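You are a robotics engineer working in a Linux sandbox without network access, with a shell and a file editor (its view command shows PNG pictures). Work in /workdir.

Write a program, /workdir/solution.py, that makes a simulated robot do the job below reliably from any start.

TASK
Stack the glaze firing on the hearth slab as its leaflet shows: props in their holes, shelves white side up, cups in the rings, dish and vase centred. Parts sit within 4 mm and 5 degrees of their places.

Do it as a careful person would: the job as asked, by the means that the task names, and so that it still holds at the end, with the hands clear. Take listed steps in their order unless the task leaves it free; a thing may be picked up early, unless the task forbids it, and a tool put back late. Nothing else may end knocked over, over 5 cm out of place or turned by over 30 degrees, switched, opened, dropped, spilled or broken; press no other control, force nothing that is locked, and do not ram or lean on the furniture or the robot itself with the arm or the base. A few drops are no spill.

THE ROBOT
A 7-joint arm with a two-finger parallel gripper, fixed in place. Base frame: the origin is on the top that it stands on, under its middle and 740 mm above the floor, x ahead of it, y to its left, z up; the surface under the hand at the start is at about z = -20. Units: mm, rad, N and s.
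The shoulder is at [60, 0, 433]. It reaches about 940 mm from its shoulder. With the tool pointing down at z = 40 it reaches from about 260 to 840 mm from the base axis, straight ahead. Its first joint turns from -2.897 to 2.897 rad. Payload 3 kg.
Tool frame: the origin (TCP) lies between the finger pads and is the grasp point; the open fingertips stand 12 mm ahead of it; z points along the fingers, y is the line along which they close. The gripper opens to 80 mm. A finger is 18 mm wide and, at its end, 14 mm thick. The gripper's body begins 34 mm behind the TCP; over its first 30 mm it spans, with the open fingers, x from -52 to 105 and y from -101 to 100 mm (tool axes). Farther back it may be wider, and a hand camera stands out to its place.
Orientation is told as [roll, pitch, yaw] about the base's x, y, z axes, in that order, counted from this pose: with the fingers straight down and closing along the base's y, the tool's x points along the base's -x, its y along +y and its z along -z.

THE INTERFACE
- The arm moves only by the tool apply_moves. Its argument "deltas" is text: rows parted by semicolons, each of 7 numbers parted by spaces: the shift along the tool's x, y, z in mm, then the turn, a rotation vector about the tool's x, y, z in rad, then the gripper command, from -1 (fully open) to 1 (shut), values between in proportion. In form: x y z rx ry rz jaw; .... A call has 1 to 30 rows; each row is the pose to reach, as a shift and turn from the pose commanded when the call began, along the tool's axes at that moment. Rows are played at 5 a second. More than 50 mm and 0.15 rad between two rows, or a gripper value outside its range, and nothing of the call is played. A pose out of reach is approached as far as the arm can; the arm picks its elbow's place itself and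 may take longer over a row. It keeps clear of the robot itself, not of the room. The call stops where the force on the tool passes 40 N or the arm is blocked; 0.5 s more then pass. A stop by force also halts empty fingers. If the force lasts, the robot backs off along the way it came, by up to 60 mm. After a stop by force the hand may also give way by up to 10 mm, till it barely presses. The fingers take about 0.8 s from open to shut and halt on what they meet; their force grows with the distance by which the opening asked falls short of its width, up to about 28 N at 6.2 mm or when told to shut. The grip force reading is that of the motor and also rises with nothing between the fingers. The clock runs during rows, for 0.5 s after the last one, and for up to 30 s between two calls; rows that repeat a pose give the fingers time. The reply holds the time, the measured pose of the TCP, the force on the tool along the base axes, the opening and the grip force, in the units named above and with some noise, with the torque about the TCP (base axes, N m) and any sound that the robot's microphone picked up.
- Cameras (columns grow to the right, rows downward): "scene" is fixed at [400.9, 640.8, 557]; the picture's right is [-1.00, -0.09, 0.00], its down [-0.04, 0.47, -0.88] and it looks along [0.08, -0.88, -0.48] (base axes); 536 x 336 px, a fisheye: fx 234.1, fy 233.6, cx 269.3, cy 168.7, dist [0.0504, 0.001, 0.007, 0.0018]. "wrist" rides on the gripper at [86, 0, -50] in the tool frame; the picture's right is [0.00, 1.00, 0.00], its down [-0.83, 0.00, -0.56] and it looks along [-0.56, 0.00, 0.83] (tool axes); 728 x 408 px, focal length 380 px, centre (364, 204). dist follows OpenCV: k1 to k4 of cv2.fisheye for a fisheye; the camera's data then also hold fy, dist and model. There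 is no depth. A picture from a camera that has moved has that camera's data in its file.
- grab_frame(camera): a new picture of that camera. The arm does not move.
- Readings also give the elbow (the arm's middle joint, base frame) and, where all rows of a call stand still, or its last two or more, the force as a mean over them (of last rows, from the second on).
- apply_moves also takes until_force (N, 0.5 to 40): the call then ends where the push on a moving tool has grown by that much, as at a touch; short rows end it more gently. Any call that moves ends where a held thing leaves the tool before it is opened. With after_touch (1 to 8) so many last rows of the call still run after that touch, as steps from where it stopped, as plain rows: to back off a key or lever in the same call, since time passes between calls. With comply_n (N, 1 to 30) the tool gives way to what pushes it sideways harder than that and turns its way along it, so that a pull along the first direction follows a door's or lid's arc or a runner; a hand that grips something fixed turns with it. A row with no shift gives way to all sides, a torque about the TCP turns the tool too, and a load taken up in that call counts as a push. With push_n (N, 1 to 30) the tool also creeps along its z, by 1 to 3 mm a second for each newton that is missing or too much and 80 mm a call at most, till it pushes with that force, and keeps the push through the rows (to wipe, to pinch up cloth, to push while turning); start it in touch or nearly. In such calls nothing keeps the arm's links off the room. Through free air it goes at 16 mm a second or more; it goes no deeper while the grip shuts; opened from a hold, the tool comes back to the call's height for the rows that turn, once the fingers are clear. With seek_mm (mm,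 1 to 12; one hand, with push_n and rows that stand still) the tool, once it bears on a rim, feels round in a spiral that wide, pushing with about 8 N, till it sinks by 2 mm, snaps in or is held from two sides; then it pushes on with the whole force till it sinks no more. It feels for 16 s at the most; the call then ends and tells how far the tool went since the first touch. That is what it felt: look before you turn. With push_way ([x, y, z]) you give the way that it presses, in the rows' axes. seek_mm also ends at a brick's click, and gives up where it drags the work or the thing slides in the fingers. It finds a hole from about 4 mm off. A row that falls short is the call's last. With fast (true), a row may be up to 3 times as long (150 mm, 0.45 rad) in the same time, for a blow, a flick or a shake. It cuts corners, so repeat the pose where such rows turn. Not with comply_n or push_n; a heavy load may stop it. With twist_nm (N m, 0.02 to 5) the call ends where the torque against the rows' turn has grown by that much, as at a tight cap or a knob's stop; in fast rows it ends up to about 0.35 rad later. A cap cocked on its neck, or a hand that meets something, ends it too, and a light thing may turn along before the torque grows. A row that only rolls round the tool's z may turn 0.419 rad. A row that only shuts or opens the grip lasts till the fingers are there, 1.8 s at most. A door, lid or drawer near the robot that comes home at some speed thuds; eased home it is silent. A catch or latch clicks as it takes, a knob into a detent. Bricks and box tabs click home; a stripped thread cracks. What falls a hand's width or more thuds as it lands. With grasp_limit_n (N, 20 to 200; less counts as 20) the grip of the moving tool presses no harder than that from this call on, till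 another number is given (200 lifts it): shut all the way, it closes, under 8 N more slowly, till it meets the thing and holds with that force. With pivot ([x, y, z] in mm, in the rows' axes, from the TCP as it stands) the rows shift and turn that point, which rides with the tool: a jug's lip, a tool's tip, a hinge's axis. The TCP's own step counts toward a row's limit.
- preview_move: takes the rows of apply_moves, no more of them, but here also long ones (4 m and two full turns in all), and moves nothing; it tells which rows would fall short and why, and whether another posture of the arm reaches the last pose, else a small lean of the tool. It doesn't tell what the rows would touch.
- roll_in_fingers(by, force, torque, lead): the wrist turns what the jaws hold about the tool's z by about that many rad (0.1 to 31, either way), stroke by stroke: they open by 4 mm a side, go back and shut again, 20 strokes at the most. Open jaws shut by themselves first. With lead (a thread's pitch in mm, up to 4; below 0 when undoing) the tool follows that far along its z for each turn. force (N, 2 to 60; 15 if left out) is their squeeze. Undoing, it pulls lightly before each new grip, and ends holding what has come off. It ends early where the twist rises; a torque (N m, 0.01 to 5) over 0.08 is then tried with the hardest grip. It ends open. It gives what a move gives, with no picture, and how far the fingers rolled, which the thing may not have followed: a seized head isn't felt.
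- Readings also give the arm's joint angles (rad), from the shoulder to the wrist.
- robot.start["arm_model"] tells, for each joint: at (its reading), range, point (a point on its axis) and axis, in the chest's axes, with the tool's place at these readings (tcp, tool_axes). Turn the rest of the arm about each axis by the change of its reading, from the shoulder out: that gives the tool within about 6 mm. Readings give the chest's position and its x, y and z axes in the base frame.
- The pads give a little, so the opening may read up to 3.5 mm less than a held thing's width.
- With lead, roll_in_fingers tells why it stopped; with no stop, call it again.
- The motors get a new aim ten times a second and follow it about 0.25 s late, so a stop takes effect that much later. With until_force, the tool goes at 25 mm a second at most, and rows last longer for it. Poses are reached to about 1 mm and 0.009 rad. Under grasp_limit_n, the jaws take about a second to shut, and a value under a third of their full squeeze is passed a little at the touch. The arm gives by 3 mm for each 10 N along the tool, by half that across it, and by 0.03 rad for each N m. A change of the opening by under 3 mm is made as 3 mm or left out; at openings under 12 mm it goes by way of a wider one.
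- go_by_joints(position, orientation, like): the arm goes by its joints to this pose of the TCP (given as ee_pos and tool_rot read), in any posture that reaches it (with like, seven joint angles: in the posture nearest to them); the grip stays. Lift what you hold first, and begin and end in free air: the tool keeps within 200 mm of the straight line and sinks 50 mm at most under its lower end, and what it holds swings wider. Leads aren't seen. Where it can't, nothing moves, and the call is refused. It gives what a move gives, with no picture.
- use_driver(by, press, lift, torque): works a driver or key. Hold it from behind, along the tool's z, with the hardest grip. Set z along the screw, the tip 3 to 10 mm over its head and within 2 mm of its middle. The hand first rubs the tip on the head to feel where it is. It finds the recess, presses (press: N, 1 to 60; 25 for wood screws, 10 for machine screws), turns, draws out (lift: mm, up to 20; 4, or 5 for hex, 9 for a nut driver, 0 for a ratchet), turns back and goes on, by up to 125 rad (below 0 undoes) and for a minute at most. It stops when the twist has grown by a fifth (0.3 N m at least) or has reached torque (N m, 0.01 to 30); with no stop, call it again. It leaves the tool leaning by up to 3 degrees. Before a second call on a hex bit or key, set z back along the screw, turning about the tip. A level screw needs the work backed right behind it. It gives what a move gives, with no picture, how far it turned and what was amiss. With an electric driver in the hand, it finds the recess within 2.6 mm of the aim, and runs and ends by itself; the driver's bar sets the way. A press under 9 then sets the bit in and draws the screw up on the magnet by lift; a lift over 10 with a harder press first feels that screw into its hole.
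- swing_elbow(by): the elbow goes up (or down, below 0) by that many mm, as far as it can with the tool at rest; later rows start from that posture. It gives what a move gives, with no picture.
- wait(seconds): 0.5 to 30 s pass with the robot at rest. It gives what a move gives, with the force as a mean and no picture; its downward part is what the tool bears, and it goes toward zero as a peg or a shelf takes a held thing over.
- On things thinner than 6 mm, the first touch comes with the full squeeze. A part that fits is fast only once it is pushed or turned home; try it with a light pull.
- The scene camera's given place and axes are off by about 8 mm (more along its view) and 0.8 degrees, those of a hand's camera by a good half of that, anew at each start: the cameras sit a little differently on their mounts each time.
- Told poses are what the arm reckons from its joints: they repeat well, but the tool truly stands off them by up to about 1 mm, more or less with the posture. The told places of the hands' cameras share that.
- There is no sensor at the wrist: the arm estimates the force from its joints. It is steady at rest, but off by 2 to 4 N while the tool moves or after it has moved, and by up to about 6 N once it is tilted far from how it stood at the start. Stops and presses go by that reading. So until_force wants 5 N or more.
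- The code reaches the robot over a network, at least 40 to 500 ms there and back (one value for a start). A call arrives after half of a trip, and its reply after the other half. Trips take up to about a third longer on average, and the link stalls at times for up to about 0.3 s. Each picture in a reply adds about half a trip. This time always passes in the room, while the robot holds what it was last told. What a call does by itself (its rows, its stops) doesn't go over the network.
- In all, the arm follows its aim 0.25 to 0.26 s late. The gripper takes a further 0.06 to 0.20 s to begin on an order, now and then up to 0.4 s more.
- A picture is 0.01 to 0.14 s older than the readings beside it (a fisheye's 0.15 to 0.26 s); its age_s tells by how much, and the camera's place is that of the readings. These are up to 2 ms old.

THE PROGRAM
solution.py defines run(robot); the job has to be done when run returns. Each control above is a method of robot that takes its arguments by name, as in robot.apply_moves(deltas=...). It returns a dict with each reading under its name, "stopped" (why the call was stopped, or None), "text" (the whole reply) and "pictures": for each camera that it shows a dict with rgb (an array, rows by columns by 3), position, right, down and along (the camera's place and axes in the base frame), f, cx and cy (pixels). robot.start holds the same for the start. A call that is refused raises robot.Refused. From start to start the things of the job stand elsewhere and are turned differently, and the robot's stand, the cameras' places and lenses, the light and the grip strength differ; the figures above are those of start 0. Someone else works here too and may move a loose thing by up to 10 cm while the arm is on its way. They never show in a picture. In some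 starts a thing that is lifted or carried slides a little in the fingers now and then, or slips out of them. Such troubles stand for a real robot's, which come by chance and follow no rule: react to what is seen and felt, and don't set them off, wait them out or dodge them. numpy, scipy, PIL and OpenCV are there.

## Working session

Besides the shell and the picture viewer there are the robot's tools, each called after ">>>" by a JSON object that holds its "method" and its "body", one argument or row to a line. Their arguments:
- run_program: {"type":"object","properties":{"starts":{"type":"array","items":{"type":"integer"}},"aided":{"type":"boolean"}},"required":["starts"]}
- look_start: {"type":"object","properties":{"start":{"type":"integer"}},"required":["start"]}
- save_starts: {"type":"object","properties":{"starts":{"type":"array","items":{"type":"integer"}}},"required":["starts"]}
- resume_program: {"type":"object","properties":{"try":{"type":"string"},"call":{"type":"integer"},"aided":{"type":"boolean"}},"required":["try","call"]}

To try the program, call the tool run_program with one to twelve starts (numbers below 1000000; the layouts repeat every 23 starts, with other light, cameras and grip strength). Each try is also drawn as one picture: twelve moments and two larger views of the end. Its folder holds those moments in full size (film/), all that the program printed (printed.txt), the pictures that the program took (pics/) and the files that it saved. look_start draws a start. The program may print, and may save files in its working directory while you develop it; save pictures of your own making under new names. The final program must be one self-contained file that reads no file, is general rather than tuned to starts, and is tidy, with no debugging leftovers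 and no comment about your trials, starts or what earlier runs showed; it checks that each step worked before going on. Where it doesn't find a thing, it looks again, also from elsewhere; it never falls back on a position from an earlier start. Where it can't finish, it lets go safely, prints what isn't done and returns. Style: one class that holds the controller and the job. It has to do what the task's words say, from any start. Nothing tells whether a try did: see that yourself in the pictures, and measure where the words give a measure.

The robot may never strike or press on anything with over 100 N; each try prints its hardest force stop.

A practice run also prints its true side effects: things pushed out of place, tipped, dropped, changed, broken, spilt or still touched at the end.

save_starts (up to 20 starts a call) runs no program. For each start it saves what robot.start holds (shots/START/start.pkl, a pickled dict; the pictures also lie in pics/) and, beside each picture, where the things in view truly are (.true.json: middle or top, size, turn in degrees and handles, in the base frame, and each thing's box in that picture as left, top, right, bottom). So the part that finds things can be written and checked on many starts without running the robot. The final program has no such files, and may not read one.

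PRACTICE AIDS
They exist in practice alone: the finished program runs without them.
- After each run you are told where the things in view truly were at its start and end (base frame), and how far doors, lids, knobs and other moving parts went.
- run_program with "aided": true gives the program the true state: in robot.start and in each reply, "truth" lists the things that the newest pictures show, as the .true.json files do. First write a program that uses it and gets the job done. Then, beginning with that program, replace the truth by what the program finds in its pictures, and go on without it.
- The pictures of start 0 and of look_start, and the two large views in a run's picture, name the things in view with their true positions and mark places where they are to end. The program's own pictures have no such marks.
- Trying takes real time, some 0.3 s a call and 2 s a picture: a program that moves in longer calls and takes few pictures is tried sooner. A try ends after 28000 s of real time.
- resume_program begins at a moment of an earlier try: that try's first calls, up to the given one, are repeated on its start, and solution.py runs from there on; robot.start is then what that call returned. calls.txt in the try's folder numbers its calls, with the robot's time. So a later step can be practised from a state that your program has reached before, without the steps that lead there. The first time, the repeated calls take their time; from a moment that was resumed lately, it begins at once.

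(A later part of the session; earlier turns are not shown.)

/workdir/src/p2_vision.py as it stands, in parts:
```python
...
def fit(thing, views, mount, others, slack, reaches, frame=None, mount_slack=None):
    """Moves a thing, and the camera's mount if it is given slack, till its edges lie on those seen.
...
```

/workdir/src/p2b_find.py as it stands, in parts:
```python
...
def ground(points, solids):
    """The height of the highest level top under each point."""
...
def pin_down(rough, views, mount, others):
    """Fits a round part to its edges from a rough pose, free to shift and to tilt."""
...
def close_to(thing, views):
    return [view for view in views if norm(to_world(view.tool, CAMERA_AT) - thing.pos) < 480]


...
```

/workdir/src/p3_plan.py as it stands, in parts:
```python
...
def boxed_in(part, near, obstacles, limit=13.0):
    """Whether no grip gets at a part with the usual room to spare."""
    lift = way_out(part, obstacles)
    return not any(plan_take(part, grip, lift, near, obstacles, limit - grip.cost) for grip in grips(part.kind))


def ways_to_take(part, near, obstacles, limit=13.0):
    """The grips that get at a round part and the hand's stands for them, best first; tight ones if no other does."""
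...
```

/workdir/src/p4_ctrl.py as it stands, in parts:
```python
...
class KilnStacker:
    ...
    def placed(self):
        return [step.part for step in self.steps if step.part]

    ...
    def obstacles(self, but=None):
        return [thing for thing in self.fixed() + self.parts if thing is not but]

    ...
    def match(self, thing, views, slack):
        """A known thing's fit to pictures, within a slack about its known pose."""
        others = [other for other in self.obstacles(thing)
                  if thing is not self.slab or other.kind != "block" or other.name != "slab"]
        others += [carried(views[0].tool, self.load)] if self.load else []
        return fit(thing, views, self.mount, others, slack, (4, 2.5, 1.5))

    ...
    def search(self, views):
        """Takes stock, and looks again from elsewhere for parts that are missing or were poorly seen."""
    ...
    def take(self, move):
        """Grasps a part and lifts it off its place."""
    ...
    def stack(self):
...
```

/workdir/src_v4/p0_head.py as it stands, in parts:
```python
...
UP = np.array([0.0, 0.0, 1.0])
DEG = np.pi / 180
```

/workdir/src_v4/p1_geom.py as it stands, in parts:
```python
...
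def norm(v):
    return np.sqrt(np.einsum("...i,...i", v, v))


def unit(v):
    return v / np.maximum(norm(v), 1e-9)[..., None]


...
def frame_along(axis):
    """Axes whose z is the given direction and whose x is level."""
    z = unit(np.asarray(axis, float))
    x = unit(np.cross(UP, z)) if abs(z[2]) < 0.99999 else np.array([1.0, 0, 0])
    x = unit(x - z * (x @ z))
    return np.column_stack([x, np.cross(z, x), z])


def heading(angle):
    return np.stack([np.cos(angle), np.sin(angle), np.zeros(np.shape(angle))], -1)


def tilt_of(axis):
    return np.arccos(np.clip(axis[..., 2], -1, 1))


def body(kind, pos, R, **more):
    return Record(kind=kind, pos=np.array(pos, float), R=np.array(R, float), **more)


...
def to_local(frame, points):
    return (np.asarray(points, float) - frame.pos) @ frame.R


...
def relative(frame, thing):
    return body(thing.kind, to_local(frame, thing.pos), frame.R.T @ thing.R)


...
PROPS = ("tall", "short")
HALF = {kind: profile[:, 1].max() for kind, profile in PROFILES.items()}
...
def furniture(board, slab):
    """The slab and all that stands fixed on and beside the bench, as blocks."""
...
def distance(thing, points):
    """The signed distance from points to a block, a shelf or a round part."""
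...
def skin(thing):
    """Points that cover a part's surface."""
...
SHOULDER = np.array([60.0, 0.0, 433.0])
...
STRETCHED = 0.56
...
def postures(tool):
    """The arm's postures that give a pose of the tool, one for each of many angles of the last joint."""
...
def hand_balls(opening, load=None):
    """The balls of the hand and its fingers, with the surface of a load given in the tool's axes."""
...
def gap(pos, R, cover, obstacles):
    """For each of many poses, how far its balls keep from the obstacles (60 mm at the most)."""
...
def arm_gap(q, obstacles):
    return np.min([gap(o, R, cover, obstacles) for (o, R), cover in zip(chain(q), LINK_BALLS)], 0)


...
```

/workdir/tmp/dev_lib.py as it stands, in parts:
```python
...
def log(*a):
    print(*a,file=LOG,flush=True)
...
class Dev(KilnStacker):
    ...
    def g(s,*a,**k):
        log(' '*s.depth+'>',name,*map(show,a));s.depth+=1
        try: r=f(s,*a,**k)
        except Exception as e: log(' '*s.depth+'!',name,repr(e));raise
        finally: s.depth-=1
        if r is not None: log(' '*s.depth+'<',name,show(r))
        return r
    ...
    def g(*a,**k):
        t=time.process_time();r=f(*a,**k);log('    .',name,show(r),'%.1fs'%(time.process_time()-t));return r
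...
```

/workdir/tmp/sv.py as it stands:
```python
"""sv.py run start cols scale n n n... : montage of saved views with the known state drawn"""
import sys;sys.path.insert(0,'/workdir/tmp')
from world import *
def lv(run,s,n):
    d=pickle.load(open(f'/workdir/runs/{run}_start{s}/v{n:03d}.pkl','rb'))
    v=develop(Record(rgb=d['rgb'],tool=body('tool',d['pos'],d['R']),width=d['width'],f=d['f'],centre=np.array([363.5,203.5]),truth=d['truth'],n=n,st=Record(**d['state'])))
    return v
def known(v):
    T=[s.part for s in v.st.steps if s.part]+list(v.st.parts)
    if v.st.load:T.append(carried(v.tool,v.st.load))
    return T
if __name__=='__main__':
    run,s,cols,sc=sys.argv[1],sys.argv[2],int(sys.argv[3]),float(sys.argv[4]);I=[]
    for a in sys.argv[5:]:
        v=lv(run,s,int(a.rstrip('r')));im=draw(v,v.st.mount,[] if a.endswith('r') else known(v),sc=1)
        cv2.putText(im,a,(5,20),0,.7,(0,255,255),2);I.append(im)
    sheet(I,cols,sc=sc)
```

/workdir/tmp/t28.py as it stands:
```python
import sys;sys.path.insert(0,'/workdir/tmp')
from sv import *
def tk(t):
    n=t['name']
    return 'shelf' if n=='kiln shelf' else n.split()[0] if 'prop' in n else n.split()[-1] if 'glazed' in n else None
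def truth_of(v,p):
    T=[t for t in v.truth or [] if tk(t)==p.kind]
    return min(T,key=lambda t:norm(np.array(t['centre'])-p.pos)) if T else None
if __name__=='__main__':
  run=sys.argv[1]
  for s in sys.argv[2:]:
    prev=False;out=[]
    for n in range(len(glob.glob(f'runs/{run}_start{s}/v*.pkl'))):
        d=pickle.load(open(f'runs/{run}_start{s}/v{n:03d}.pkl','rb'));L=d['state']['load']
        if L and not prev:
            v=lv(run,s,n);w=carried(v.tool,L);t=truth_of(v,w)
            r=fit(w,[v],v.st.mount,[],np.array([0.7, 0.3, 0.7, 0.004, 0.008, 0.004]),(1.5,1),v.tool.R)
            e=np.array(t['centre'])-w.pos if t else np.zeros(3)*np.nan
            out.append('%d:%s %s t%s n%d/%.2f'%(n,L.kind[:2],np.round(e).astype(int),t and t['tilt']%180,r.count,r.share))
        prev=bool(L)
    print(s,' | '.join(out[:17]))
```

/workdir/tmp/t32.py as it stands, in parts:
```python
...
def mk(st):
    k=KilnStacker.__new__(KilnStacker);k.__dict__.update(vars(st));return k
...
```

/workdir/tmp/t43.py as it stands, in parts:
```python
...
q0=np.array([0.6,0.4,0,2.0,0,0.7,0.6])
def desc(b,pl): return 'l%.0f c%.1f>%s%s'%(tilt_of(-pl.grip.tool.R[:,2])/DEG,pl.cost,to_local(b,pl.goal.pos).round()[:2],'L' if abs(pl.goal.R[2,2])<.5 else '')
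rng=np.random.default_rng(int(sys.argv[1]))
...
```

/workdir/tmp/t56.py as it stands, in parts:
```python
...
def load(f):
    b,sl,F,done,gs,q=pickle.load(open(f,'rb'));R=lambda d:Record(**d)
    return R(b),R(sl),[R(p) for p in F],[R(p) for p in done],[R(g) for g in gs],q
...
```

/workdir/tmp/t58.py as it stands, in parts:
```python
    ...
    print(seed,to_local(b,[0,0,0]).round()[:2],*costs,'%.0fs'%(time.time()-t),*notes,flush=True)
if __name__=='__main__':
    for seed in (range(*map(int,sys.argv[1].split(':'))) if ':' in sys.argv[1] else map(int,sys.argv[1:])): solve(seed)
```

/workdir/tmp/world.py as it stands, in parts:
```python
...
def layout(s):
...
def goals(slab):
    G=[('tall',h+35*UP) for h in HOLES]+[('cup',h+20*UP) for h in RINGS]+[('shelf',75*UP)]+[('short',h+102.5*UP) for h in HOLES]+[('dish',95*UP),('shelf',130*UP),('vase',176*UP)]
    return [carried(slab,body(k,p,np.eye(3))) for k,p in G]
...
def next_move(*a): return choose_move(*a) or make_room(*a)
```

```bash
cd /workdir; cat > tmp/t68.py <<'E'
# which told pose suits the pictures best
import sys;sys.path.insert(0,'/workdir/tmp')
from t32 import *
import glob,os
from t28 import tk
tot={}
for r in sorted(glob.glob(f'runs/{sys.argv[1]}_start*')):
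    run,s=r[5:8],r.split('start')[1]
    f=sorted(glob.glob(r+'/state*.pkl'),key=lambda f:int(f.split('state')[1][:-4]))[0]
    V0=[lv(run,s,n) for n in range(1,24) if os.path.exists(f'{r}/v{n:03d}.pkl')];V0=[v for v in V0 if v.st.board is not None and v.st.reference is None]
    T={}
    for v in V0:
        for t in v.truth:
            if tk(t): T[tuple(np.round(np.array(t['centre'])/4))]=t
    o=[]
    for mode in 'ABC':
        V=[Record(**{**vars(v),'tool':v.tool if mode=='A' else v.st.tool if mode=='B' else body('tool',v.st.tool.pos,v.tool.R)}) for v in V0]
        k=mk(Record(**pickle.load(open(f,'rb'))))
        fine=fit(k.slab,V,k.mount,[p for p in k.parts if p.kind=='shelf'],(10,10,0.05,0.001,0.001,0.03),(6,4,2.5,1.5,1),mount_slack=(8,8,10,0.012,0.012,0.012,2))
        k.slab,k.mount=fine.thing,fine.mount
        sh=[m.thing.pos-k.slab.pos for m in (k.match(k.slab,[v],(2,2,0.1,0.0005,0.0005,0.002)) for v in V) if m.count>30 and m.share>.8]
        E=[];S=[]
        for p in k.parts:
            if p.kind=='shelf' or abs(p.R[2,2])<.99: continue
            m=pin_down(p,close_to(p,V),k.mount,k.obstacles(p));t=min((x for x in T.values() if tk(x)==p.kind),key=lambda x:norm(p.pos-x['centre']))
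            E.append((m.thing.pos-t['centre'])[:2]);S.append(m.share)
        a=[fine.share,np.sqrt(np.mean(norm(np.array(sh))**2)),np.sqrt(np.mean(norm(np.array(E))**2)),np.mean(S)]
        tot.setdefault(mode,[]).append(a);o.append('%s %.3f %.2f %.2f %.3f'%(mode,*a))
    print(s,' | '.join(o),flush=True)
for m in tot: print(m,np.mean(tot[m],0).round(3).tolist())
E
export OMP_NUM_THREADS=1; (python3 tmp/t68.py 020 > tmp/o1.txt 2>&1 &); python3 tmp/t68.py 023; sleep 10; cat tmp/o1.txt
```

```text
100 A 0.995 0.28 1.61 0.900 | B 0.989 0.40 0.86 0.918 | C 0.999 0.17 1.03 0.921
104 A 0.992 0.27 0.90 0.883 | B 0.988 0.43 1.01 0.881 | C 0.992 0.27 0.87 0.885
105 A 0.996 0.22 0.90 0.896 | B 0.987 0.40 0.71 0.879 | C 0.997 0.23 0.66 0.896
106 A 0.990 0.23 1.66 0.877 | B 0.991 0.27 1.70 0.875 | C 0.990 0.26 1.64 0.879
72 A 0.988 0.21 0.54 0.879 | B 0.994 0.27 0.44 0.882 | C 0.993 0.20 0.42 0.883
73 A 0.992 0.18 0.84 0.912 | B 0.985 0.34 0.45 0.900 | C 0.992 0.20 0.61 0.911
75 A 0.999 0.18 0.74 0.903 | B 0.989 0.41 0.70 0.900 | C 0.998 0.14 0.63 0.904
78 A 0.997 0.16 0.59 0.890 | B 0.992 0.36 0.41 0.873 | C 0.996 0.21 0.54 0.887
80 A 0.994 0.20 0.65 0.887 | B 0.987 0.19 0.55 0.883 | C 0.994 0.19 0.61 0.893
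92 A 0.985 0.42 0.61 0.881 | B 0.983 0.39 0.42 0.880 | C 0.996 0.29 0.62 0.878
96 A 0.995 0.20 0.62 0.910 | B 0.988 0.36 0.56 0.897 | C 0.995 0.20 0.53 0.908
97 A 0.989 0.31 0.64 0.896 | B 0.998 0.26 0.62 0.898 | C 0.997 0.24 0.46 0.898
A [0.993, 0.238, 0.857, 0.893]
B [0.989, 0.339, 0.705, 0.889]
C [0.995, 0.217, 0.717, 0.895]
48 A 0.988 0.31 0.51 0.909 | B 0.995 0.27 0.56 0.908 | C 0.995 0.26 0.45 0.909
61 A 0.988 0.34 0.70 0.898 | B 0.995 0.38 0.73 0.907 | C 0.998 0.30 0.67 0.906
62 A 0.982 0.23 0.57 0.882 | B 0.988 0.31 0.90 0.886 | C 0.985 0.27 0.76 0.884
63 A 0.998 0.25 0.74 0.906 | B 0.998 0.32 0.55 0.905 | C 1.000 0.24 0.60 0.910
64 A 0.996 0.32 0.68 0.912 | B 0.999 0.32 0.60 0.909 | C 0.992 0.34 0.60 0.912
65 A 0.999 0.20 1.27 0.911 | B 0.990 0.38 1.28 0.894 | C 0.998 0.19 1.17 0.912
66 A 0.986 0.26 0.47 0.880 | B 0.986 0.20 0.42 0.880 | C 0.986 0.23 0.40 0.880
67 A 0.999 0.24 0.80 0.909 | B 0.999 0.28 0.65 0.907 | C 0.999 0.16 0.62 0.909
68 A 0.990 0.33 1.31 0.871 | B 0.986 0.44 1.19 0.860 | C 0.992 0.32 1.37 0.874
70 A 0.996 0.17 0.49 0.897 | B 0.999 0.26 0.39 0.902 | C 0.998 0.20 0.31 0.900
76 A 0.988 0.38 1.48 0.905 | B 0.985 0.38 1.15 0.902 | C 0.989 0.35 1.17 0.915
79 A 0.986 0.26 0.85 0.901 | B 0.967 0.45 0.74 0.880 | C 0.984 0.28 0.86 0.895
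A [0.991, 0.273, 0.823, 0.899]
B [0.991, 0.332, 0.763, 0.895]
C [0.993, 0.262, 0.749, 0.901]
```

```bash
cd /workdir; cat > tmp/t69.py <<'E'
import sys;sys.path.insert(0,'/workdir/tmp')
from t32 import *
import glob
from t28 import tk
for r in '016_start3 016_start7 016_start9 017_start25 018_start33 018_start39 019_start53 019_start54 019_start58 020_start79 022_start73 023_start96'.split():
    L=open(f'runs/{r}/log.txt').read().split('\n')
    i=next(i for i,l in enumerate(L) if re.search('! take.*(not where|not between)',l))
    j=max(j for j in range(i) if L[j].startswith('> take'));m=re.search(r'move (\w+)\[([^\]]*)\]\[([^\]]*)\]',L[j]);k=m.group(1);p=np.array(m.group(2).split(),float)
    n=int([re.search(r'pic v(\d+)',l).group(1) for l in L[:i] if 'pic v' in l][-1])
    before=[];after=[]
    for a in range(1,n+4):
        try: d=pickle.load(open(f'runs/{r}/v{a:03d}.pkl','rb'))
        except: continue
        for t in d['truth'] or []:
            if tk(t)==k: (after if a>n else before if a<n-1 else []).append((tuple(t['centre']),t['tilt']))
    b=d['state']['board'];new={x for x in after if all(norm(np.array(x[0])-y[0])>2.5 for y in before)}
    print(r,k,to_local(b,p).round(),m.group(3),'->',[(to_local(b,c).round().tolist(),t,round(norm((c-p)[:2]))) for c,t in new])
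E
python3 tmp/t69.py 2>&1 | cut -c1-220
```

```text
016_start3 cup [-237.   70.   12.] 0. 0. 1. -> [([-171.0, 0.0, 12.0], 0, 96), ([-40.0, 24.0, 37.0], 0, 202)]
016_start7 dish [  1.  -1. 110.] 0. 0. 1. -> []
016_start9 dish [  1.   1. 108.] 0. 0. 1. -> []
017_start25 cup [-138.  -62.   12.] 0. 0. 1. -> [([-161.0, 19.0, 12.0], 0, 84)]
018_start33 cup [-196.   -5.   13.] 0. 0. 1. -> [([-133.0, 16.0, 12.0], 0, 66)]
018_start39 vase [-245.  119.   33.] 0. 0. 1. -> [([-299.0, 112.0, 33.0], 0, 54)]
019_start53 tall [ 247. -209.   -7.] 0.69 0.73 0.01 -> []
019_start54 vase [-369.   32.   33.] 0. 0. 1. -> [([-322.0, -23.0, 33.0], 0, 72)]
019_start58 tall [ 348. -217.   -8.] 0.73 0.68 0.   -> []
020_start79 cup [-317. -100.   12.] 0. 0. 1. -> [([-240.0, -112.0, 12.0], 0, 78), ([-40.0, 24.0, 37.0], 0, 304)]
022_start73 vase [-175. -104.   33.] 0. 0. 1. -> []
023_start96 short [  92. -126.   19.] 0. 0. 1. -> [([-55.0, -31.0, 120.0], 0, 175), ([8.0, -124.0, 6.0], 90, 84)]
```

```bash
cd /workdir; cat > tmp/t70.py <<'E'
# parts moved by 50-100 mm at their stage
from world import *
q0=np.array([0.6,0.4,0,2.0,0,0.7,0.6])
def desc(b,pl): return 'l%.0f c%.1f>%s%s'%(tilt_of(-pl.grip.tool.R[:,2])/DEG,pl.cost,to_local(b,pl.goal.pos).round()[:2],'L' if abs(pl.goal.R[2,2])<.5 else '')
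LAY=[layout(s) for s in range(23)]
def case(seed):
    rng=np.random.default_rng(seed)
    s=rng.integers(23);b,sl,P=LAY[s];G=goals(sl)
    i=rng.choice([j for j,g in enumerate(G) if g.kind!='shelf']);kind=G[i].kind
    same=[j for j,g in enumerate(G) if g.kind==kind];order=list(rng.permutation(same));n=same.index(i)
    done=G[:same[0]]+[G[j] for j in order[:n]];open_=[G[j] for j in order[n:]]
    left=[g.kind for g in G[i:]];F=[]
    for j in rng.permutation(len(P)):
        if P[j].kind in left and P[j].kind!='shelf': left.remove(P[j].kind);F.append(P[j])
    F+=P[-2:][:left.count('shelf')]
    p0=next(p for p in F if p.kind==kind);F=[p for p in F if p is not p0]
    fx=furniture(b,sl)+done
    for _ in range(50):
        pos=p0.pos+rng.uniform(50,100)*heading(rng.uniform(0,6.3))
        z0,z=ground(p0.pos*[1,1,0]+10*UP,furniture(b,sl)),ground(pos*[1,1,0]+100*UP,furniture(b,sl))
        if z>0: continue
        p=body(kind,pos+(z-z0)*UP,p0.R)
        if abs(p0.R[2,2])>.99: p.pos[2]=z+HALF[kind]
        if min(distance(o,skin(p)+7*UP).min() for o in fx+F)<4: continue
        if kind in PROPS and abs(p0.R[2,2])>.99 and rng.random()<.5:
            a=heading(rng.uniform(0,6.3));p=body(kind,pos*[1,1,0]+(z+13.5)*UP+a*HALF[kind],frame_along(a))
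            if min(distance(o,skin(p)+2*UP).min() for o in fx+F)<0: continue
        return s,b,sl,p,F+[p],fx,open_
def solve(c):
    s,b,sl,p,F,fx,open_=c;out=[]
    for n in range(5):
        m=next_move(open_,F,fx,b,q0)
        if not m: return False,out+['NO PLAN']
        out.append(('' if m.part.kind==p.kind else m.part.kind+' ')+desc(b,m));F=[f for f in F if f is not m.part]+[m.goal]
        if any(m.goal is g for g in open_): return True,out
    return False,out
if __name__=='__main__':
  a,z=map(int,sys.argv[1].split(':'));cnt=0
  for seed in range(a,z):
    c=case(seed)
    if not c: continue
    s,b,sl,p,F,fx,open_=c;cnt+=1
    obs=fx+[f for f in F if f is not p]
    if not boxed_in(p,q0,obs): continue
    t=time.time();w=ways_to_take(p,q0,fx+[f for f in F if f.kind=='shelf'])
    if w: print('tight',seed,p.kind,flush=True);continue
    print('BOXED',seed,'of',cnt,'lay',s,p.kind,to_local(b,p.pos).round(),relative(b,p).R[:,2],'D%.0f'%norm(p.pos-SHOULDER),'placed',len(fx)-11,flush=True)
  print('total',cnt)
E
cd tmp; export OMP_NUM_THREADS=1; python3 - <<'E'
from world import *
for s in range(23):
    b,sl,P=layout(s);print(s,b.pos[:2].round(),to_local(b,SHOULDER)[:2].round(),end=' | ')
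E
(timeout 560 python3 t70.py 0:1500 > o1.txt 2>&1 &); timeout 560 python3 t70.py 2000:3500 > o2.txt 2>&1; grep -h -v tight o1.txt o2.txt; grep -c tight o1.txt o2.txt
```

```text
Traceback (most recent call last):
  File "/workdir/tmp/t70.py", line 5, in <module>
    LAY=[layout(s) for s in range(23)]
         ~~~~~~^^^
  File "/workdir/tmp/world.py", line 17, in layout
    T=things(s);sh=np.array(sorted([t['centre'] for t in T if t['name']=='kiln shelf'])[0])
  File "/workdir/tmp/lay.py", line 6, in things
    for t in json.load(open(f'shots/{s}/pics/000_{c}.true.json'))['things']:
                       ~~~~^^^^^^^^^^^^^^^^^^^^^^^^^^^^^^^^^^^^^
FileNotFoundError: [Errno 2] No such file or directory: 'shots/0/pics/000_scene.true.json'
Traceback (most recent call last):
  File "/workdir/tmp/t70.py", line 5, in <module>
    LAY=[layout(s) for s in range(23)]
         ~~~~~~^^^
  File "/workdir/tmp/world.py", line 17, in layout
    T=things(s);sh=np.array(sorted([t['centre'] for t in T if t['name']=='kiln shelf'])[0])
  File "/workdir/tmp/lay.py", line 6, in things
    for t in json.load(open(f'shots/{s}/pics/000_{c}.true.json'))['things']:
                       ~~~~^^^^^^^^^^^^^^^^^^^^^^^^^^^^^^^^^^^^^
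FileNotFoundError: [Errno 2] No such file or directory: 'shots/0/pics/000_scene.true.json'
o1.txt:0
o2.txt:0Traceback (most recent call last):
  File "<stdin>", line 3, in <module>
  File "/workdir/tmp/world.py", line 17, in layout
    T=things(s);sh=np.array(sorted([t['centre'] for t in T if t['name']=='kiln shelf'])[0])
  File "/workdir/tmp/lay.py", line 6, in things
    for t in json.load(open(f'shots/{s}/pics/000_{c}.true.json'))['things']:
                       ~~~~^^^^^^^^^^^^^^^^^^^^^^^^^^^^^^^^^^^^^
FileNotFoundError: [Errno 2] No such file or directory: 'shots/0/pics/000_scene.true.json'
```

```bash
cd /workdir; export OMP_NUM_THREADS=1 PYTHONPATH=tmp; python3 - <<'E'
from world import *
for s in range(23):
    b,sl,P=layout(s);print(s,b.pos[:2].round(),to_local(b,SHOULDER)[:2].round(),end=' | ')
E
(timeout 540 python3 tmp/t70.py 0:1500 > tmp/o1.txt 2>&1 &); timeout 540 python3 tmp/t70.py 2000:3500 > tmp/o2.txt 2>&1; grep -h -v tight tmp/o1.txt tmp/o2.txt; grep -c tight tmp/o1.txt tmp/o2.txt; tail -qn1 tmp/o1.txt tmp/o2.txt
```

```text
Traceback (most recent call last):
  File "/workdir/tmp/t70.py", line 2, in <module>
    from world import *
  File "/workdir/tmp/world.py", line 3, in <module>
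    exec(''.join(open('/workdir/src/'+f).read() for f in('p0_head.py','p1_geom.py','p2_vision.py','p2b_find.py','p3_plan.py') if os.path.exists('/workdir/src/'+f)))
    ~~~~^^^^^^^^^^^^^^^^^^^^^^^^^^^^^^^^^^^^^^^^^^^^^^^^^^^^^^^^^^^^^^^^^^^^^^^^^^^^^^^^^^^^^^^^^^^^^^^^^^^^^^^^^^^^^^^^^^^^^^^^^^^^^^^^^^^^^^^^^^^^^^^^^^^^^^^^^^^^
  File "<string>", line 15, in <module>
ModuleNotFoundError: No module named 'cv2'
Traceback (most recent call last):
  File "/workdir/tmp/t70.py", line 2, in <module>
    from world import *
  File "/workdir/tmp/world.py", line 3, in <module>
    exec(''.join(open('/workdir/src/'+f).read() for f in('p0_head.py','p1_geom.py','p2_vision.py','p2b_find.py','p3_plan.py') if os.path.exists('/workdir/src/'+f)))
    ~~~~^^^^^^^^^^^^^^^^^^^^^^^^^^^^^^^^^^^^^^^^^^^^^^^^^^^^^^^^^^^^^^^^^^^^^^^^^^^^^^^^^^^^^^^^^^^^^^^^^^^^^^^^^^^^^^^^^^^^^^^^^^^^^^^^^^^^^^^^^^^^^^^^^^^^^^^^^^^^
  File "<string>", line 15, in <module>
ModuleNotFoundError: No module named 'cv2'
tmp/o1.txt:0
tmp/o2.txt:0
ModuleNotFoundError: No module named 'cv2'
ModuleNotFoundError: No module named 'cv2'Traceback (most recent call last):
  File "<stdin>", line 1, in <module>
  File "/workdir/tmp/world.py", line 3, in <module>
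    exec(''.join(open('/workdir/src/'+f).read() for f in('p0_head.py','p1_geom.py','p2_vision.py','p2b_find.py','p3_plan.py') if os.path.exists('/workdir/src/'+f)))
    ~~~~^^^^^^^^^^^^^^^^^^^^^^^^^^^^^^^^^^^^^^^^^^^^^^^^^^^^^^^^^^^^^^^^^^^^^^^^^^^^^^^^^^^^^^^^^^^^^^^^^^^^^^^^^^^^^^^^^^^^^^^^^^^^^^^^^^^^^^^^^^^^^^^^^^^^^^^^^^^^
  File "<string>", line 15, in <module>
ModuleNotFoundError: No module named 'cv2'
```

```bash
cd /workdir; export OMP_NUM_THREADS=1; python3 - <<'E'
import sys;sys.path.insert(0,'tmp')
from world import *
for s in range(23):
    b,sl,P=layout(s);print(s,b.pos[:2].round(),to_local(b,SHOULDER)[:2].round(),end=' | ')
E
(timeout 540 python3 tmp/t70.py 0:1500 > tmp/o1.txt 2>&1 &); timeout 540 python3 tmp/t70.py 2000:3500 > tmp/o2.txt 2>&1; grep -h -v tight tmp/o1.txt tmp/o2.txt; grep -c tight tmp/o1.txt tmp/o2.txt; tail -qn1 tmp/o1.txt tmp/o2.txt
```

```text
0 [537. 255.] [158. 518.] | 1 [537. 325.] [108. 568.] | 2 [608. 255.] [208. 568.] | 3 [537. 325.] [108. 568.] | 4 [537. 325.] [108. 568.] | 5 [467. 396.] [  8. 568.] | 6 [396. 467.] [-92. 568.] | 7 [573. 290.] [158. 568.] | 8 [467. 396.] [  8. 568.] | 9 [537. 325.] [108. 568.] | 10 [608. 255.] [208. 568.] | 11 [537. 396.] [ 58. 618.] | 12 [537. 255.] [158. 518.] | 13 [537. 325.] [108. 568.] | 14 [537. 255.] [158. 518.] | 15 [537. 255.] [158. 518.] | 16 [608. 325.] [158. 618.] | 17 [537. 325.] [108. 568.] | 18 [537. 255.] [158. 518.] | 19 [537. 325.] [108. 568.] | 20 [467. 396.] [  8. 568.] | 21 [537. 325.] [108. 568.] | 22 [573. 290.] [158. 568.] | BOXED 8 of 9 lay 16 cup [-101. -197.    0.] [0. 0. 1.] D958 placed 3
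BOXED 77 of 78 lay 1 short [ 427. -225.   -5.] [-1.    0.02 -0.09] D961 placed 9
BOXED 81 of 82 lay 1 cup [-448.  -88.    0.] [0. 0. 1.] D962 placed 4
BOXED 85 of 86 lay 16 tall [ 261. -284.   -7.] [-0.  1.  0.] D1009 placed 0
BOXED 91 of 92 lay 16 cup [-242. -149.   12.] [0. 0. 1.] D962 placed 3
BOXED 93 of 94 lay 21 vase [-331. -254.   21.] [0. 0. 1.] D1018 placed 12
BOXED 116 of 117 lay 5 tall [ 364. -236.   -7.] [-0.02 -1.    0.  ] D983 placed 1
BOXED 119 of 120 lay 9 vase [-435. -153.   21.] [0. 0. 1.] D992 placed 12
BOXED 139 of 140 lay 10 cup [-317. -154.   12.] [0. 0. 1.] D986 placed 4
BOXED 158 of 159 lay 9 vase [-435. -145.   21.] [0. 0. 1.] D986 placed 12
BOXED 197 of 198 lay 21 vase [-375. -201.   21.] [0. 0. 1.] D997 placed 12
BOXED 199 of 200 lay 9 short [ 443. -218.    6.] [0. 0. 1.] D954 placed 8
BOXED 215 of 216 lay 19 vase [-325. -205.   21.] [0. 0. 1.] D977 placed 12
BOXED 225 of 226 lay 19 short [ 382. -236.    0.] [-0.72 -0.6  -0.36] D953 placed 7
BOXED 277 of 278 lay 2 cup [-270. -197.    0.] [0. 0. 1.] D1000 placed 5
BOXED 294 of 295 lay 2 short [ 321. -277.   -7.] [-0.  1.  0.] D959 placed 8
BOXED 300 of 301 lay 1 short [ 392. -240.   -7.] [-0. -1.  0.] D962 placed 8
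BOXED 323 of 324 lay 18 cup [-397. -197.    0.] [0. 0. 1.] D1002 placed 3
BOXED 341 of 342 lay 21 short [ 293. -297.   -7.] [-0.07 -1.    0.  ] D988 placed 7
BOXED 359 of 360 lay 11 cup [-207. -221.    0.] [0. 0. 1.] D980 placed 4
BOXED 368 of 369 lay 22 cup [-249. -221.    0.] [0. 0. 1.] D987 placed 3
BOXED 377 of 378 lay 18 cup [-322. -196.    0.] [0. 0. 1.] D962 placed 3
BOXED 395 of 396 lay 10 tall [ 399. -285.   -7.] [-0.02  1.    0.  ] D978 placed 0
BOXED 399 of 400 lay 22 short [ 448. -239.   -7.] [ 0.99 -0.12  0.  ] D963 placed 8
BOXED 414 of 415 lay 22 cup [-230. -188.    0.] [0. 0. 1.] D953 placed 4
BOXED 425 of 426 lay 5 tall [ 353. -226.   -7.] [-0.02 -1.    0.  ] D971 placed 0
BOXED 442 of 443 lay 12 cup [-439. -143.    0.] [0. 0. 1.] D990 placed 4
BOXED 445 of 446 lay 4 cup [-260. -218.    0.] [0. 0. 1.] D969 placed 5
BOXED 464 of 465 lay 3 short [ 446. -240.   -7.] [-1. -0.  0.] D980 placed 7
BOXED 479 of 480 lay 16 tall [ 207. -296.   -7.] [-0.  1.  0.] D1015 placed 2
BOXED 529 of 530 lay 4 tall [ 162. -281.   -7.] [-0.88 -0.47  0.  ] D957 placed 1
BOXED 539 of 540 lay 5 tall [ 360. -233.   -7.] [-0.02 -1.    0.  ] D979 placed 0
BOXED 550 of 551 lay 22 cup [-280. -199.    0.] [0. 0. 1.] D983 placed 3
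BOXED 567 of 568 lay 7 short [ 474. -231.   -7.] [1.   0.07 0.  ] D965 placed 8
BOXED 610 of 611 lay 10 cup [-300. -150.   12.] [0. 0. 1.] D974 placed 3
BOXED 615 of 616 lay 19 vase [-353. -217.   21.] [0. 0. 1.] D999 placed 12
BOXED 620 of 621 lay 19 vase [-434. -206.   21.] [0. 0. 1.] D1030 placed 12
BOXED 624 of 625 lay 6 tall [442. -66.  -7.] [-1.    0.05  0.  ] D939 placed 0
BOXED 626 of 627 lay 18 cup [-358. -229.    0.] [0. 0. 1.] D1005 placed 5
BOXED 645 of 646 lay 2 short [ 352. -287.   -7.] [-0.  1.  0.] D972 placed 7
BOXED 666 of 667 lay 20 short [ 284. -258.   -7.] [-0. -1.  0.] D975 placed 9
BOXED 745 of 746 lay 16 cup [-196. -213.    0.] [0. 0. 1.] D1001 placed 4
BOXED 793 of 794 lay 13 short [ 466. -211.   -7.] [-0.  1.  0.] D963 placed 8
BOXED 803 of 804 lay 19 cup [-184. -299.    0.] [-0.09  1.    0.03] D1012 placed 5
BOXED 810 of 811 lay 2 cup [-279. -154.   12.] [0. 0. 1.] D966 placed 4
BOXED 815 of 816 lay 21 short [ 191. -293.   -7.] [-0.02  1.    0.  ] D970 placed 8
BOXED 819 of 820 lay 17 cup [-382. -158.   12.] [0. 0. 1.] D971 placed 3
BOXED 839 of 840 lay 18 cup [-445. -109.    0.] [0. 0. 1.] D971 placed 5
BOXED 843 of 844 lay 21 vase [-413. -188.   21.] [0. 0. 1.] D1005 placed 12
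BOXED 853 of 854 lay 3 short [ 450. -208.   -7.] [-1. -0.  0.] D956 placed 7
BOXED 854 of 855 lay 1 dish [-259. -204.   -5.] [0. 0. 1.] D960 placed 10
BOXED 872 of 873 lay 19 vase [-450. -140.   21.] [0. 0. 1.] D990 placed 12
BOXED 876 of 877 lay 10 cup [-380.  -83.   12.] [0. 0. 1.] D973 placed 4
BOXED 887 of 888 lay 19 short [ 395. -239.    0.] [-0.72 -0.6  -0.36] D959 placed 9
BOXED 899 of 900 lay 13 short [ 346. -269.   -7.] [-0.  1.  0.] D975 placed 9
BOXED 926 of 927 lay 16 cup [-180. -207.    0.] [0. 0. 1.] D991 placed 4
BOXED 930 of 931 lay 2 cup [-252. -189.    0.] [0. 0. 1.] D986 placed 3
BOXED 931 of 932 lay 18 cup [-468.  -84.    0.] [0. 0. 1.] D970 placed 5
BOXED 934 of 935 lay 15 cup [-152. -284.    0.] [-0.09  1.    0.03] D963 placed 3
BOXED 993 of 994 lay 13 tall [215.  51.   6.] [0.37 0.93 0.  ] D679 placed 2
BOXED 1003 of 1004 lay 6 tall [377.  31.   6.] [0.53 0.85 0.  ] D831 placed 2
BOXED 1012 of 1013 lay 17 cup [-281. -195.    0.] [0. 0. 1.] D959 placed 3
BOXED 1058 of 1059 lay 22 tall [286.  82.  26.] [-0.68  0.19  0.71] D647 placed 0
BOXED 1063 of 1064 lay 9 vase [-450. -208.   21.] [0. 0. 1.] D1040 placed 12
BOXED 1065 of 1066 lay 21 vase [-282. -231.   21.] [0. 0. 1.] D979 placed 12
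BOXED 1082 of 1083 lay 13 short [ 305. -262.   -7.] [-0.  1.  0.] D959 placed 8
BOXED 1097 of 1098 lay 1 cup [-428. -107.    0.] [0. 0. 1.] D963 placed 5
BOXED 1098 of 1099 lay 11 cup [-227. -206.    0.] [0. 0. 1.] D972 placed 5
BOXED 1101 of 1102 lay 4 dish [-440.  -77.   -5.] [0. 0. 1.] D952 placed 10
BOXED 1108 of 1109 lay 19 cup [-131. -270.    0.] [-0.09  1.    0.03] D973 placed 4
BOXED 1133 of 1134 lay 22 cup [-222. -237.    0.] [0. 0. 1.] D989 placed 4
BOXED 1211 of 1212 lay 19 cup [-182. -298.    0.] [-0.09  1.    0.03] D1010 placed 5
BOXED 1212 of 1213 lay 1 cup [-434. -118.    0.] [0. 0. 1.] D975 placed 3
BOXED 1237 of 1238 lay 22 cup [-210. -224.    0.] [0. 0. 1.] D974 placed 5
BOXED 1261 of 1262 lay 18 cup [-339. -189.    0.] [0. 0. 1.] D966 placed 3
BOXED 1274 of 1275 lay 5 cup [-427. -188.    0.] [0. 0. 1.] D973 placed 4
BOXED 1282 of 1283 lay 8 short [ 396. -176.   -6.] [-1.    0.02  0.  ] D946 placed 9
BOXED 1316 of 1317 lay 18 cup [-354. -198.    0.] [0. 0. 1.] D980 placed 5
BOXED 1326 of 1327 lay 3 short [ 460. -203.   -7.] [-1. -0.  0.] D955 placed 7
BOXED 1328 of 1329 lay 18 cup [-456. -112.    0.] [0. 0. 1.] D979 placed 4
BOXED 1338 of 1339 lay 8 short [194.  34.   6.] [0.53 0.85 0.  ] D709 placed 8
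BOXED 1342 of 1343 lay 9 vase [-392. -246.   21.] [0. 0. 1.] D1040 placed 12
BOXED 1372 of 1373 lay 22 tall [359.  81.  26.] [-0.68  0.19  0.71] D666 placed 1
BOXED 1373 of 1374 lay 5 tall [ 314. -259.   -7.] [-0.02 -1.    0.  ] D986 placed 1
BOXED 1400 of 1401 lay 2 cup [-300. -157.   12.] [0. 0. 1.] D980 placed 3
BOXED 1415 of 1416 lay 11 cup [-447. -109.    0.] [0.99 0.1  0.03] D985 placed 3
BOXED 1486 of 1487 lay 4 cup [-266. -203.    0.] [0. 0. 1.] D959 placed 3
total 1500
BOXED 2003 of 4 lay 18 cup [-437. -202.    0.] [0. 0. 1.] D1028 placed 3
BOXED 2013 of 14 lay 10 tall [ 384. -280.   -7.] [-0.02  1.    0.  ] D971 placed 2
BOXED 2044 of 45 lay 10 cup [-276. -152.   12.] [0. 0. 1.] D964 placed 4
BOXED 2055 of 56 lay 2 short [190.  23.   6.] [-0.79  0.61  0.  ] D693 placed 9
BOXED 2076 of 77 lay 16 tall [ 284. -284.   -7.] [-0.  1.  0.] D1011 placed 1
BOXED 2077 of 78 lay 21 vase [-332. -206.   21.] [0. 0. 1.] D981 placed 12
BOXED 2087 of 88 lay 16 cup [-139. -214.    0.] [0. 0. 1.] D983 placed 4
BOXED 2212 of 213 lay 1 short [ 405. -243.   -5.] [-1.    0.02 -0.09] D968 placed 9
BOXED 2220 of 221 lay 13 short [ 474. -235.   -7.] [-0.  1.  0.] D986 placed 9
BOXED 2262 of 263 lay 19 short [ 467. -207.    0.] [-0.72 -0.6  -0.36] D958 placed 9
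BOXED 2273 of 274 lay 4 cup [-225. -219.    0.] [0. 0. 1.] D957 placed 4
BOXED 2282 of 283 lay 19 cup [-154. -266.    0.] [-0.09  1.    0.03] D975 placed 4
BOXED 2307 of 308 lay 17 cup [-336. -198.    0.] [0. 0. 1.] D985 placed 3
BOXED 2335 of 336 lay 1 short [ 460. -220.   -5.] [-1.    0.02 -0.09] D967 placed 9
BOXED 2365 of 366 lay 11 short [ 354. -189.   -6.] [-0.9  -0.44  0.  ] D965 placed 8
BOXED 2385 of 386 lay 19 cup [-203. -260.    0.] [-0.09  1.    0.03] D985 placed 3
BOXED 2392 of 393 lay 9 vase [-351. -228.   21.] [0. 0. 1.] D1006 placed 12
BOXED 2403 of 404 lay 5 cup [-446. -161.    0.] [0. 0. 1.] D960 placed 4
BOXED 2409 of 410 lay 4 tall [331.  75.  31.] [0. 0. 1.] D674 placed 1
BOXED 2489 of 490 lay 2 cup [-313. -156.   12.] [0. 0. 1.] D985 placed 3
BOXED 2518 of 519 lay 15 cup [-262. -260.    0.] [-0.09  1.    0.03] D984 placed 5
BOXED 2537 of 538 lay 10 tall [ 366. -300.   -7.] [-0.02  1.    0.  ] D986 placed 2
BOXED 2542 of 543 lay 8 short [ 458. -141.   -6.] [-1.    0.02  0.  ] D948 placed 7
BOXED 2547 of 548 lay 4 dish [-451.  -66.   -5.] [0. 0. 1.] D951 placed 10
BOXED 2550 of 551 lay 2 cup [-290. -140.   12.] [0. 0. 1.] D962 placed 5
BOXED 2574 of 575 lay 5 tall [ 347. -252.   -7.] [-0.02 -1.    0.  ] D990 placed 0
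BOXED 2594 of 595 lay 16 tall [ 198. -284.   -7.] [-0.  1.  0.] D1004 placed 0
BOXED 2603 of 604 lay 16 cup [-114. -221.    0.] [0. 0. 1.] D982 placed 3
BOXED 2608 of 609 lay 10 tall [ 361. -307.   -7.] [-0.02  1.    0.  ] D991 placed 2
BOXED 2616 of 617 lay 8 tall [ 113. -304.   -7.] [ 0.02 -1.    0.  ] D982 placed 1
BOXED 2622 of 623 lay 22 cup [-267. -194.    0.] [0. 0. 1.] D973 placed 4
BOXED 2645 of 646 lay 19 short [218.  18.   6.] [-0.48  0.88  0.  ] D705 placed 7
BOXED 2661 of 662 lay 22 cup [-181. -213.    0.] [0. 0. 1.] D955 placed 5
BOXED 2690 of 691 lay 13 short [ 448. -241.   -7.] [-0.  1.  0.] D981 placed 9
BOXED 2702 of 703 lay 19 cup [-144. -277.    0.] [-0.09  1.    0.03] D982 placed 3
BOXED 2716 of 717 lay 10 cup [-262. -151.   12.] [0. 0. 1.] D956 placed 3
BOXED 2727 of 728 lay 6 tall [450. -79.  -7.] [-1.    0.05  0.  ] D952 placed 0
BOXED 2743 of 744 lay 8 tall [ 116. -299.   -7.] [ 0.02 -1.    0.  ] D978 placed 1
BOXED 2750 of 751 lay 18 cup [-453. -101.    0.] [0. 0. 1.] D971 placed 3
BOXED 2758 of 759 lay 18 cup [-467. -129.    0.] [0. 0. 1.] D997 placed 5
BOXED 2773 of 774 lay 21 short [ 284. -280.   -7.] [-0.07 -1.    0.  ] D971 placed 7
BOXED 2780 of 781 lay 4 cup [-276. -210.    0.] [0. 0. 1.] D969 placed 4
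BOXED 2804 of 805 lay 9 short [ -31. -265.   -6.] [ 0.09 -1.    0.  ] D952 placed 9
BOXED 2807 of 808 lay 18 cup [-402. -224.    0.] [0. 0. 1.] D1025 placed 5
BOXED 2826 of 827 lay 16 short [280.  72.  18.] [0. 0. 1.] D696 placed 9
BOXED 2829 of 830 lay 16 cup [-227. -154.   12.] [0. 0. 1.] D959 placed 4
BOXED 2855 of 856 lay 19 cup [-284. -196.    0.] [-0.09  1.    0.03] D961 placed 4
BOXED 2877 of 878 lay 6 tall [236.  65.   6.] [-0.92 -0.39  0.  ] D737 placed 2
BOXED 2903 of 904 lay 18 cup [-421. -210.    0.] [0. 0. 1.] D1026 placed 5
BOXED 2930 of 931 lay 9 short [ 388. -248.   -6.] [ 0.64 -0.77  0.  ] D968 placed 7
BOXED 2954 of 955 lay 11 cup [-474. -114.    0.] [0.99 0.1  0.03] D1003 placed 5
BOXED 2993 of 994 lay 7 tall [ 237. -298.   -7.] [-0.03  1.    0.  ] D974 placed 2
BOXED 3000 of 1001 lay 17 cup [-370. -151.   12.] [0. 0. 1.] D960 placed 4
BOXED 3015 of 1016 lay 12 tall [191. 123.   5.] [-0. -1.  0.] D583 placed 0
BOXED 3027 of 1028 lay 8 tall [ 159. -307.   -7.] [ 0.02 -1.    0.  ] D990 placed 1
BOXED 3034 of 1035 lay 5 tall [ 248. -266.   -7.] [-0.02 -1.    0.  ] D973 placed 2
BOXED 3045 of 1046 lay 9 vase [-412. -205.   21.] [0. 0. 1.] D1018 placed 12
BOXED 3080 of 1081 lay 21 short [ 179. -284.   -7.] [-0.02  1.    0.  ] D961 placed 8
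BOXED 3096 of 1097 lay 20 short [ 256. -262.   -7.] [-0. -1.  0.] D971 placed 8
BOXED 3101 of 1102 lay 7 short [ -57. -261.   -6.] [ 0.52 -0.85  0.  ] D962 placed 8
BOXED 3179 of 1180 lay 16 tall [ 308. -253.   -7.] [-0.  1.  0.] D987 placed 2
BOXED 3181 of 1182 lay 16 short [300.  72.  18.] [0. 0. 1.] D700 placed 9
BOXED 3203 of 1204 lay 20 short [ 326. -231.   -7.] [-0. -1.  0.] D966 placed 7
BOXED 3210 of 1211 lay 2 short [199.  33.   6.] [ 0.85 -0.53  0.  ] D685 placed 8
BOXED 3238 of 1239 lay 10 tall [ 387. -305.   -7.] [-0.02  1.    0.  ] D994 placed 0
BOXED 3247 of 1248 lay 8 short [ 454. -160.   -6.] [-1.    0.02  0.  ] D960 placed 8
BOXED 3250 of 1251 lay 17 cup [-376. -154.   12.] [0. 0. 1.] D965 placed 5
BOXED 3255 of 1256 lay 1 cup [-445. -101.    0.] [0. 0. 1.] D969 placed 4
BOXED 3258 of 1259 lay 10 cup [-320. -155.   12.] [0. 0. 1.] D988 placed 3
BOXED 3289 of 1290 lay 22 short [ 419. -245.   -7.] [ 0.99 -0.12  0.  ] D960 placed 9
BOXED 3295 of 1296 lay 12 cup [-457.  -78.    0.] [0. 0. 1.] D959 placed 4
BOXED 3296 of 1297 lay 13 short [ 441. -268.   -7.] [-0.  1.  0.] D1002 placed 7
BOXED 3305 of 1306 lay 6 short [120.  38.   6.] [-0.17  0.99  0.  ] D713 placed 9
BOXED 3309 of 1310 lay 13 short [ 368. -287.   -7.] [-0.  1.  0.] D996 placed 9
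BOXED 3325 of 1326 lay 12 cup [-465. -142.    0.] [0. 0. 1.] D1005 placed 5
BOXED 3328 of 1329 lay 22 cup [-227. -191.    0.] [0. 0. 1.] D954 placed 5
BOXED 3371 of 1372 lay 19 short [ 431. -233.    0.] [-0.72 -0.6  -0.36] D965 placed 8
BOXED 3397 of 1398 lay 13 short [ 391. -295.   -7.] [-0.  1.  0.] D1008 placed 8
BOXED 3398 of 1399 lay 9 vase [-456.  -96.   21.] [0. 0. 1.] D963 placed 12
BOXED 3406 of 1407 lay 20 tall [194. 111.   6.] [0.64 0.77 0.  ] D653 placed 1
BOXED 3410 of 1411 lay 9 short [ -49. -258.   -6.] [-0.23 -0.97  0.  ] D948 placed 7
BOXED 3435 of 1436 lay 6 tall [396.  51.   5.] [-1.    0.05  0.  ] D830 placed 1
BOXED 3476 of 1477 lay 5 tall [ 242. -280.   -7.] [-0.02 -1.    0.  ] D984 placed 1
BOXED 3481 of 1482 lay 1 short [ 485. -222.   -5.] [-1.    0.02 -0.09] D979 placed 7
total 1500
tmp/o1.txt:16
tmp/o2.txt:19
total 1500
total 1500
```

```bash
cd /workdir; export OMP_NUM_THREADS=1; cat > tmp/t71.py <<'E'
import sys;sys.path.insert(0,'/workdir/tmp')
from t32 import *
def nm(o): return getattr(o,'name',o.kind)
k=mk(Record(**pickle.load(open('runs/023_start96/state350.pkl','rb'))))
p=next(x for x in k.parts if x.kind=='short');b=k.board;obs=k.obstacles(p)
print(to_local(b,p.pos),relative(b,p).R[:,2],to_local(b,SHOULDER),norm(p.pos-SHOULDER))
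for x in k.placed()+k.parts: print(x.kind,to_local(b,x.pos).round(),end='; ')
print()
# any hand pose whose fingertips are at the prop: random search
rng=np.random.default_rng(0);N=60000
z=unit(rng.normal(0,.6,(N,3))*[1,1,0]-UP);yaw=rng.uniform(0,2*np.pi,N)
y=unit(np.cross(z,heading(yaw)));R=np.stack([np.cross(y,z),y,z],-1)
ax=p.R[:,2];c=np.abs(y@ax)
for name,sel,short_by,op in (('end-to-end',c>np.cos(25*DEG),19,57),('across',c<np.sin(25*DEG),7,35)):
    Rs=R[sel];pos=p.pos-short_by*Rs[...,2]
    g=np.concatenate([gap(pos[i:i+2000],Rs[i:i+2000],hand_balls(op),obs) for i in range(0,len(pos),2000)])
    out=[]
    for i in np.argsort(-g)[:1500]:
        Q=postures(body('tool',pos[i],Rs[i]));Q=Q[Q[:,3]>STRETCHED]
        if len(Q):
            a=arm_gap(Q,obs).max();out.append((min(g[i],a-4),g[i],a,i))
    out.sort(reverse=True);print(name,len(pos),'best hand gap',g.max())
    for m,gi,a,i in out[:6]:
        print('  gap %.1f arm %.1f'%(gi,a),'z',b.R.T@Rs[i][:,2],'y',b.R.T@Rs[i][:,1],'x',b.R.T@Rs[i][:,0],min((float(gap(pos[i],Rs[i],hand_balls(op),[o])),nm(o)) for o in obs)[1])
E
python3 tmp/t71.py
```

```text
[   7.09 -124.02    5.66] [ 1.   -0.01 -0.  ] [107.91 568.07 432.84] 819.5399387065247
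tall [-0. 64. 52.]; tall [-55. -32.  52.]; tall [ 55. -32.  52.]; cup [40. 23. 37.]; cup [-40.  23.  37.]; cup [ -0. -46.  38.]; shelf [-0.  0. 92.]; short [ -0.  64. 119.]; short [-55. -32. 120.]; shelf [285.  48.  72.]; dish [-398.   -5.    7.]; vase [-175. -104.   33.]; short [   7. -124.    6.]; 
end-to-end 7450 best hand gap 15.7027078291773
  gap 10.2 arm 60.0 z [-0.14  0.34 -0.93] y [-0.97  0.14  0.2 ] x [-0.2  -0.93 -0.31] board
  gap 10.0 arm 60.0 z [-0.23  0.34 -0.91] y [-0.95 -0.27  0.14] x [ 0.2  -0.9  -0.39] shelf
  gap 9.6 arm 60.0 z [-0.26  0.32 -0.91] y [-0.93 -0.35  0.14] x [ 0.27 -0.88 -0.39] shelf
  gap 9.5 arm 60.0 z [-0.05  0.33 -0.94] y [-0.95  0.27  0.15] x [-0.31 -0.9  -0.3 ] shelf
  gap 9.5 arm 60.0 z [-0.06  0.3  -0.95] y [-0.92  0.36  0.17] x [-0.4  -0.88 -0.25] shelf
  gap 9.3 arm 60.0 z [-0.16  0.32 -0.93] y [-0.96  0.16  0.22] x [-0.22 -0.93 -0.28] board
across 19592 best hand gap -1.1498348978875583
  gap -2.1 arm 60.0 z [-0.47  0.32 -0.82] y [-0.43 -0.89 -0.1 ] x [ 0.77 -0.31 -0.56] slab
  gap -2.4 arm 60.0 z [-0.57  0.29 -0.77] y [0.42 0.91 0.02] x [-0.7   0.31  0.64] slab
  gap -2.5 arm 60.0 z [-0.6   0.3  -0.75] y [0.34 0.93 0.1 ] x [-0.73  0.2   0.66] slab
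  gap -2.6 arm 58.5 z [-0.65  0.28 -0.7 ] y [0.38 0.92 0.01] x [-0.65  0.26  0.71] slab
  gap -2.7 arm 60.0 z [-0.54  0.29 -0.79] y [0.36 0.93 0.09] x [-0.76  0.23  0.61] tall
  gap -2.8 arm 52.6 z [-0.67  0.27 -0.69] y [0.32 0.94 0.06] x [-0.66  0.18  0.73] tall
```

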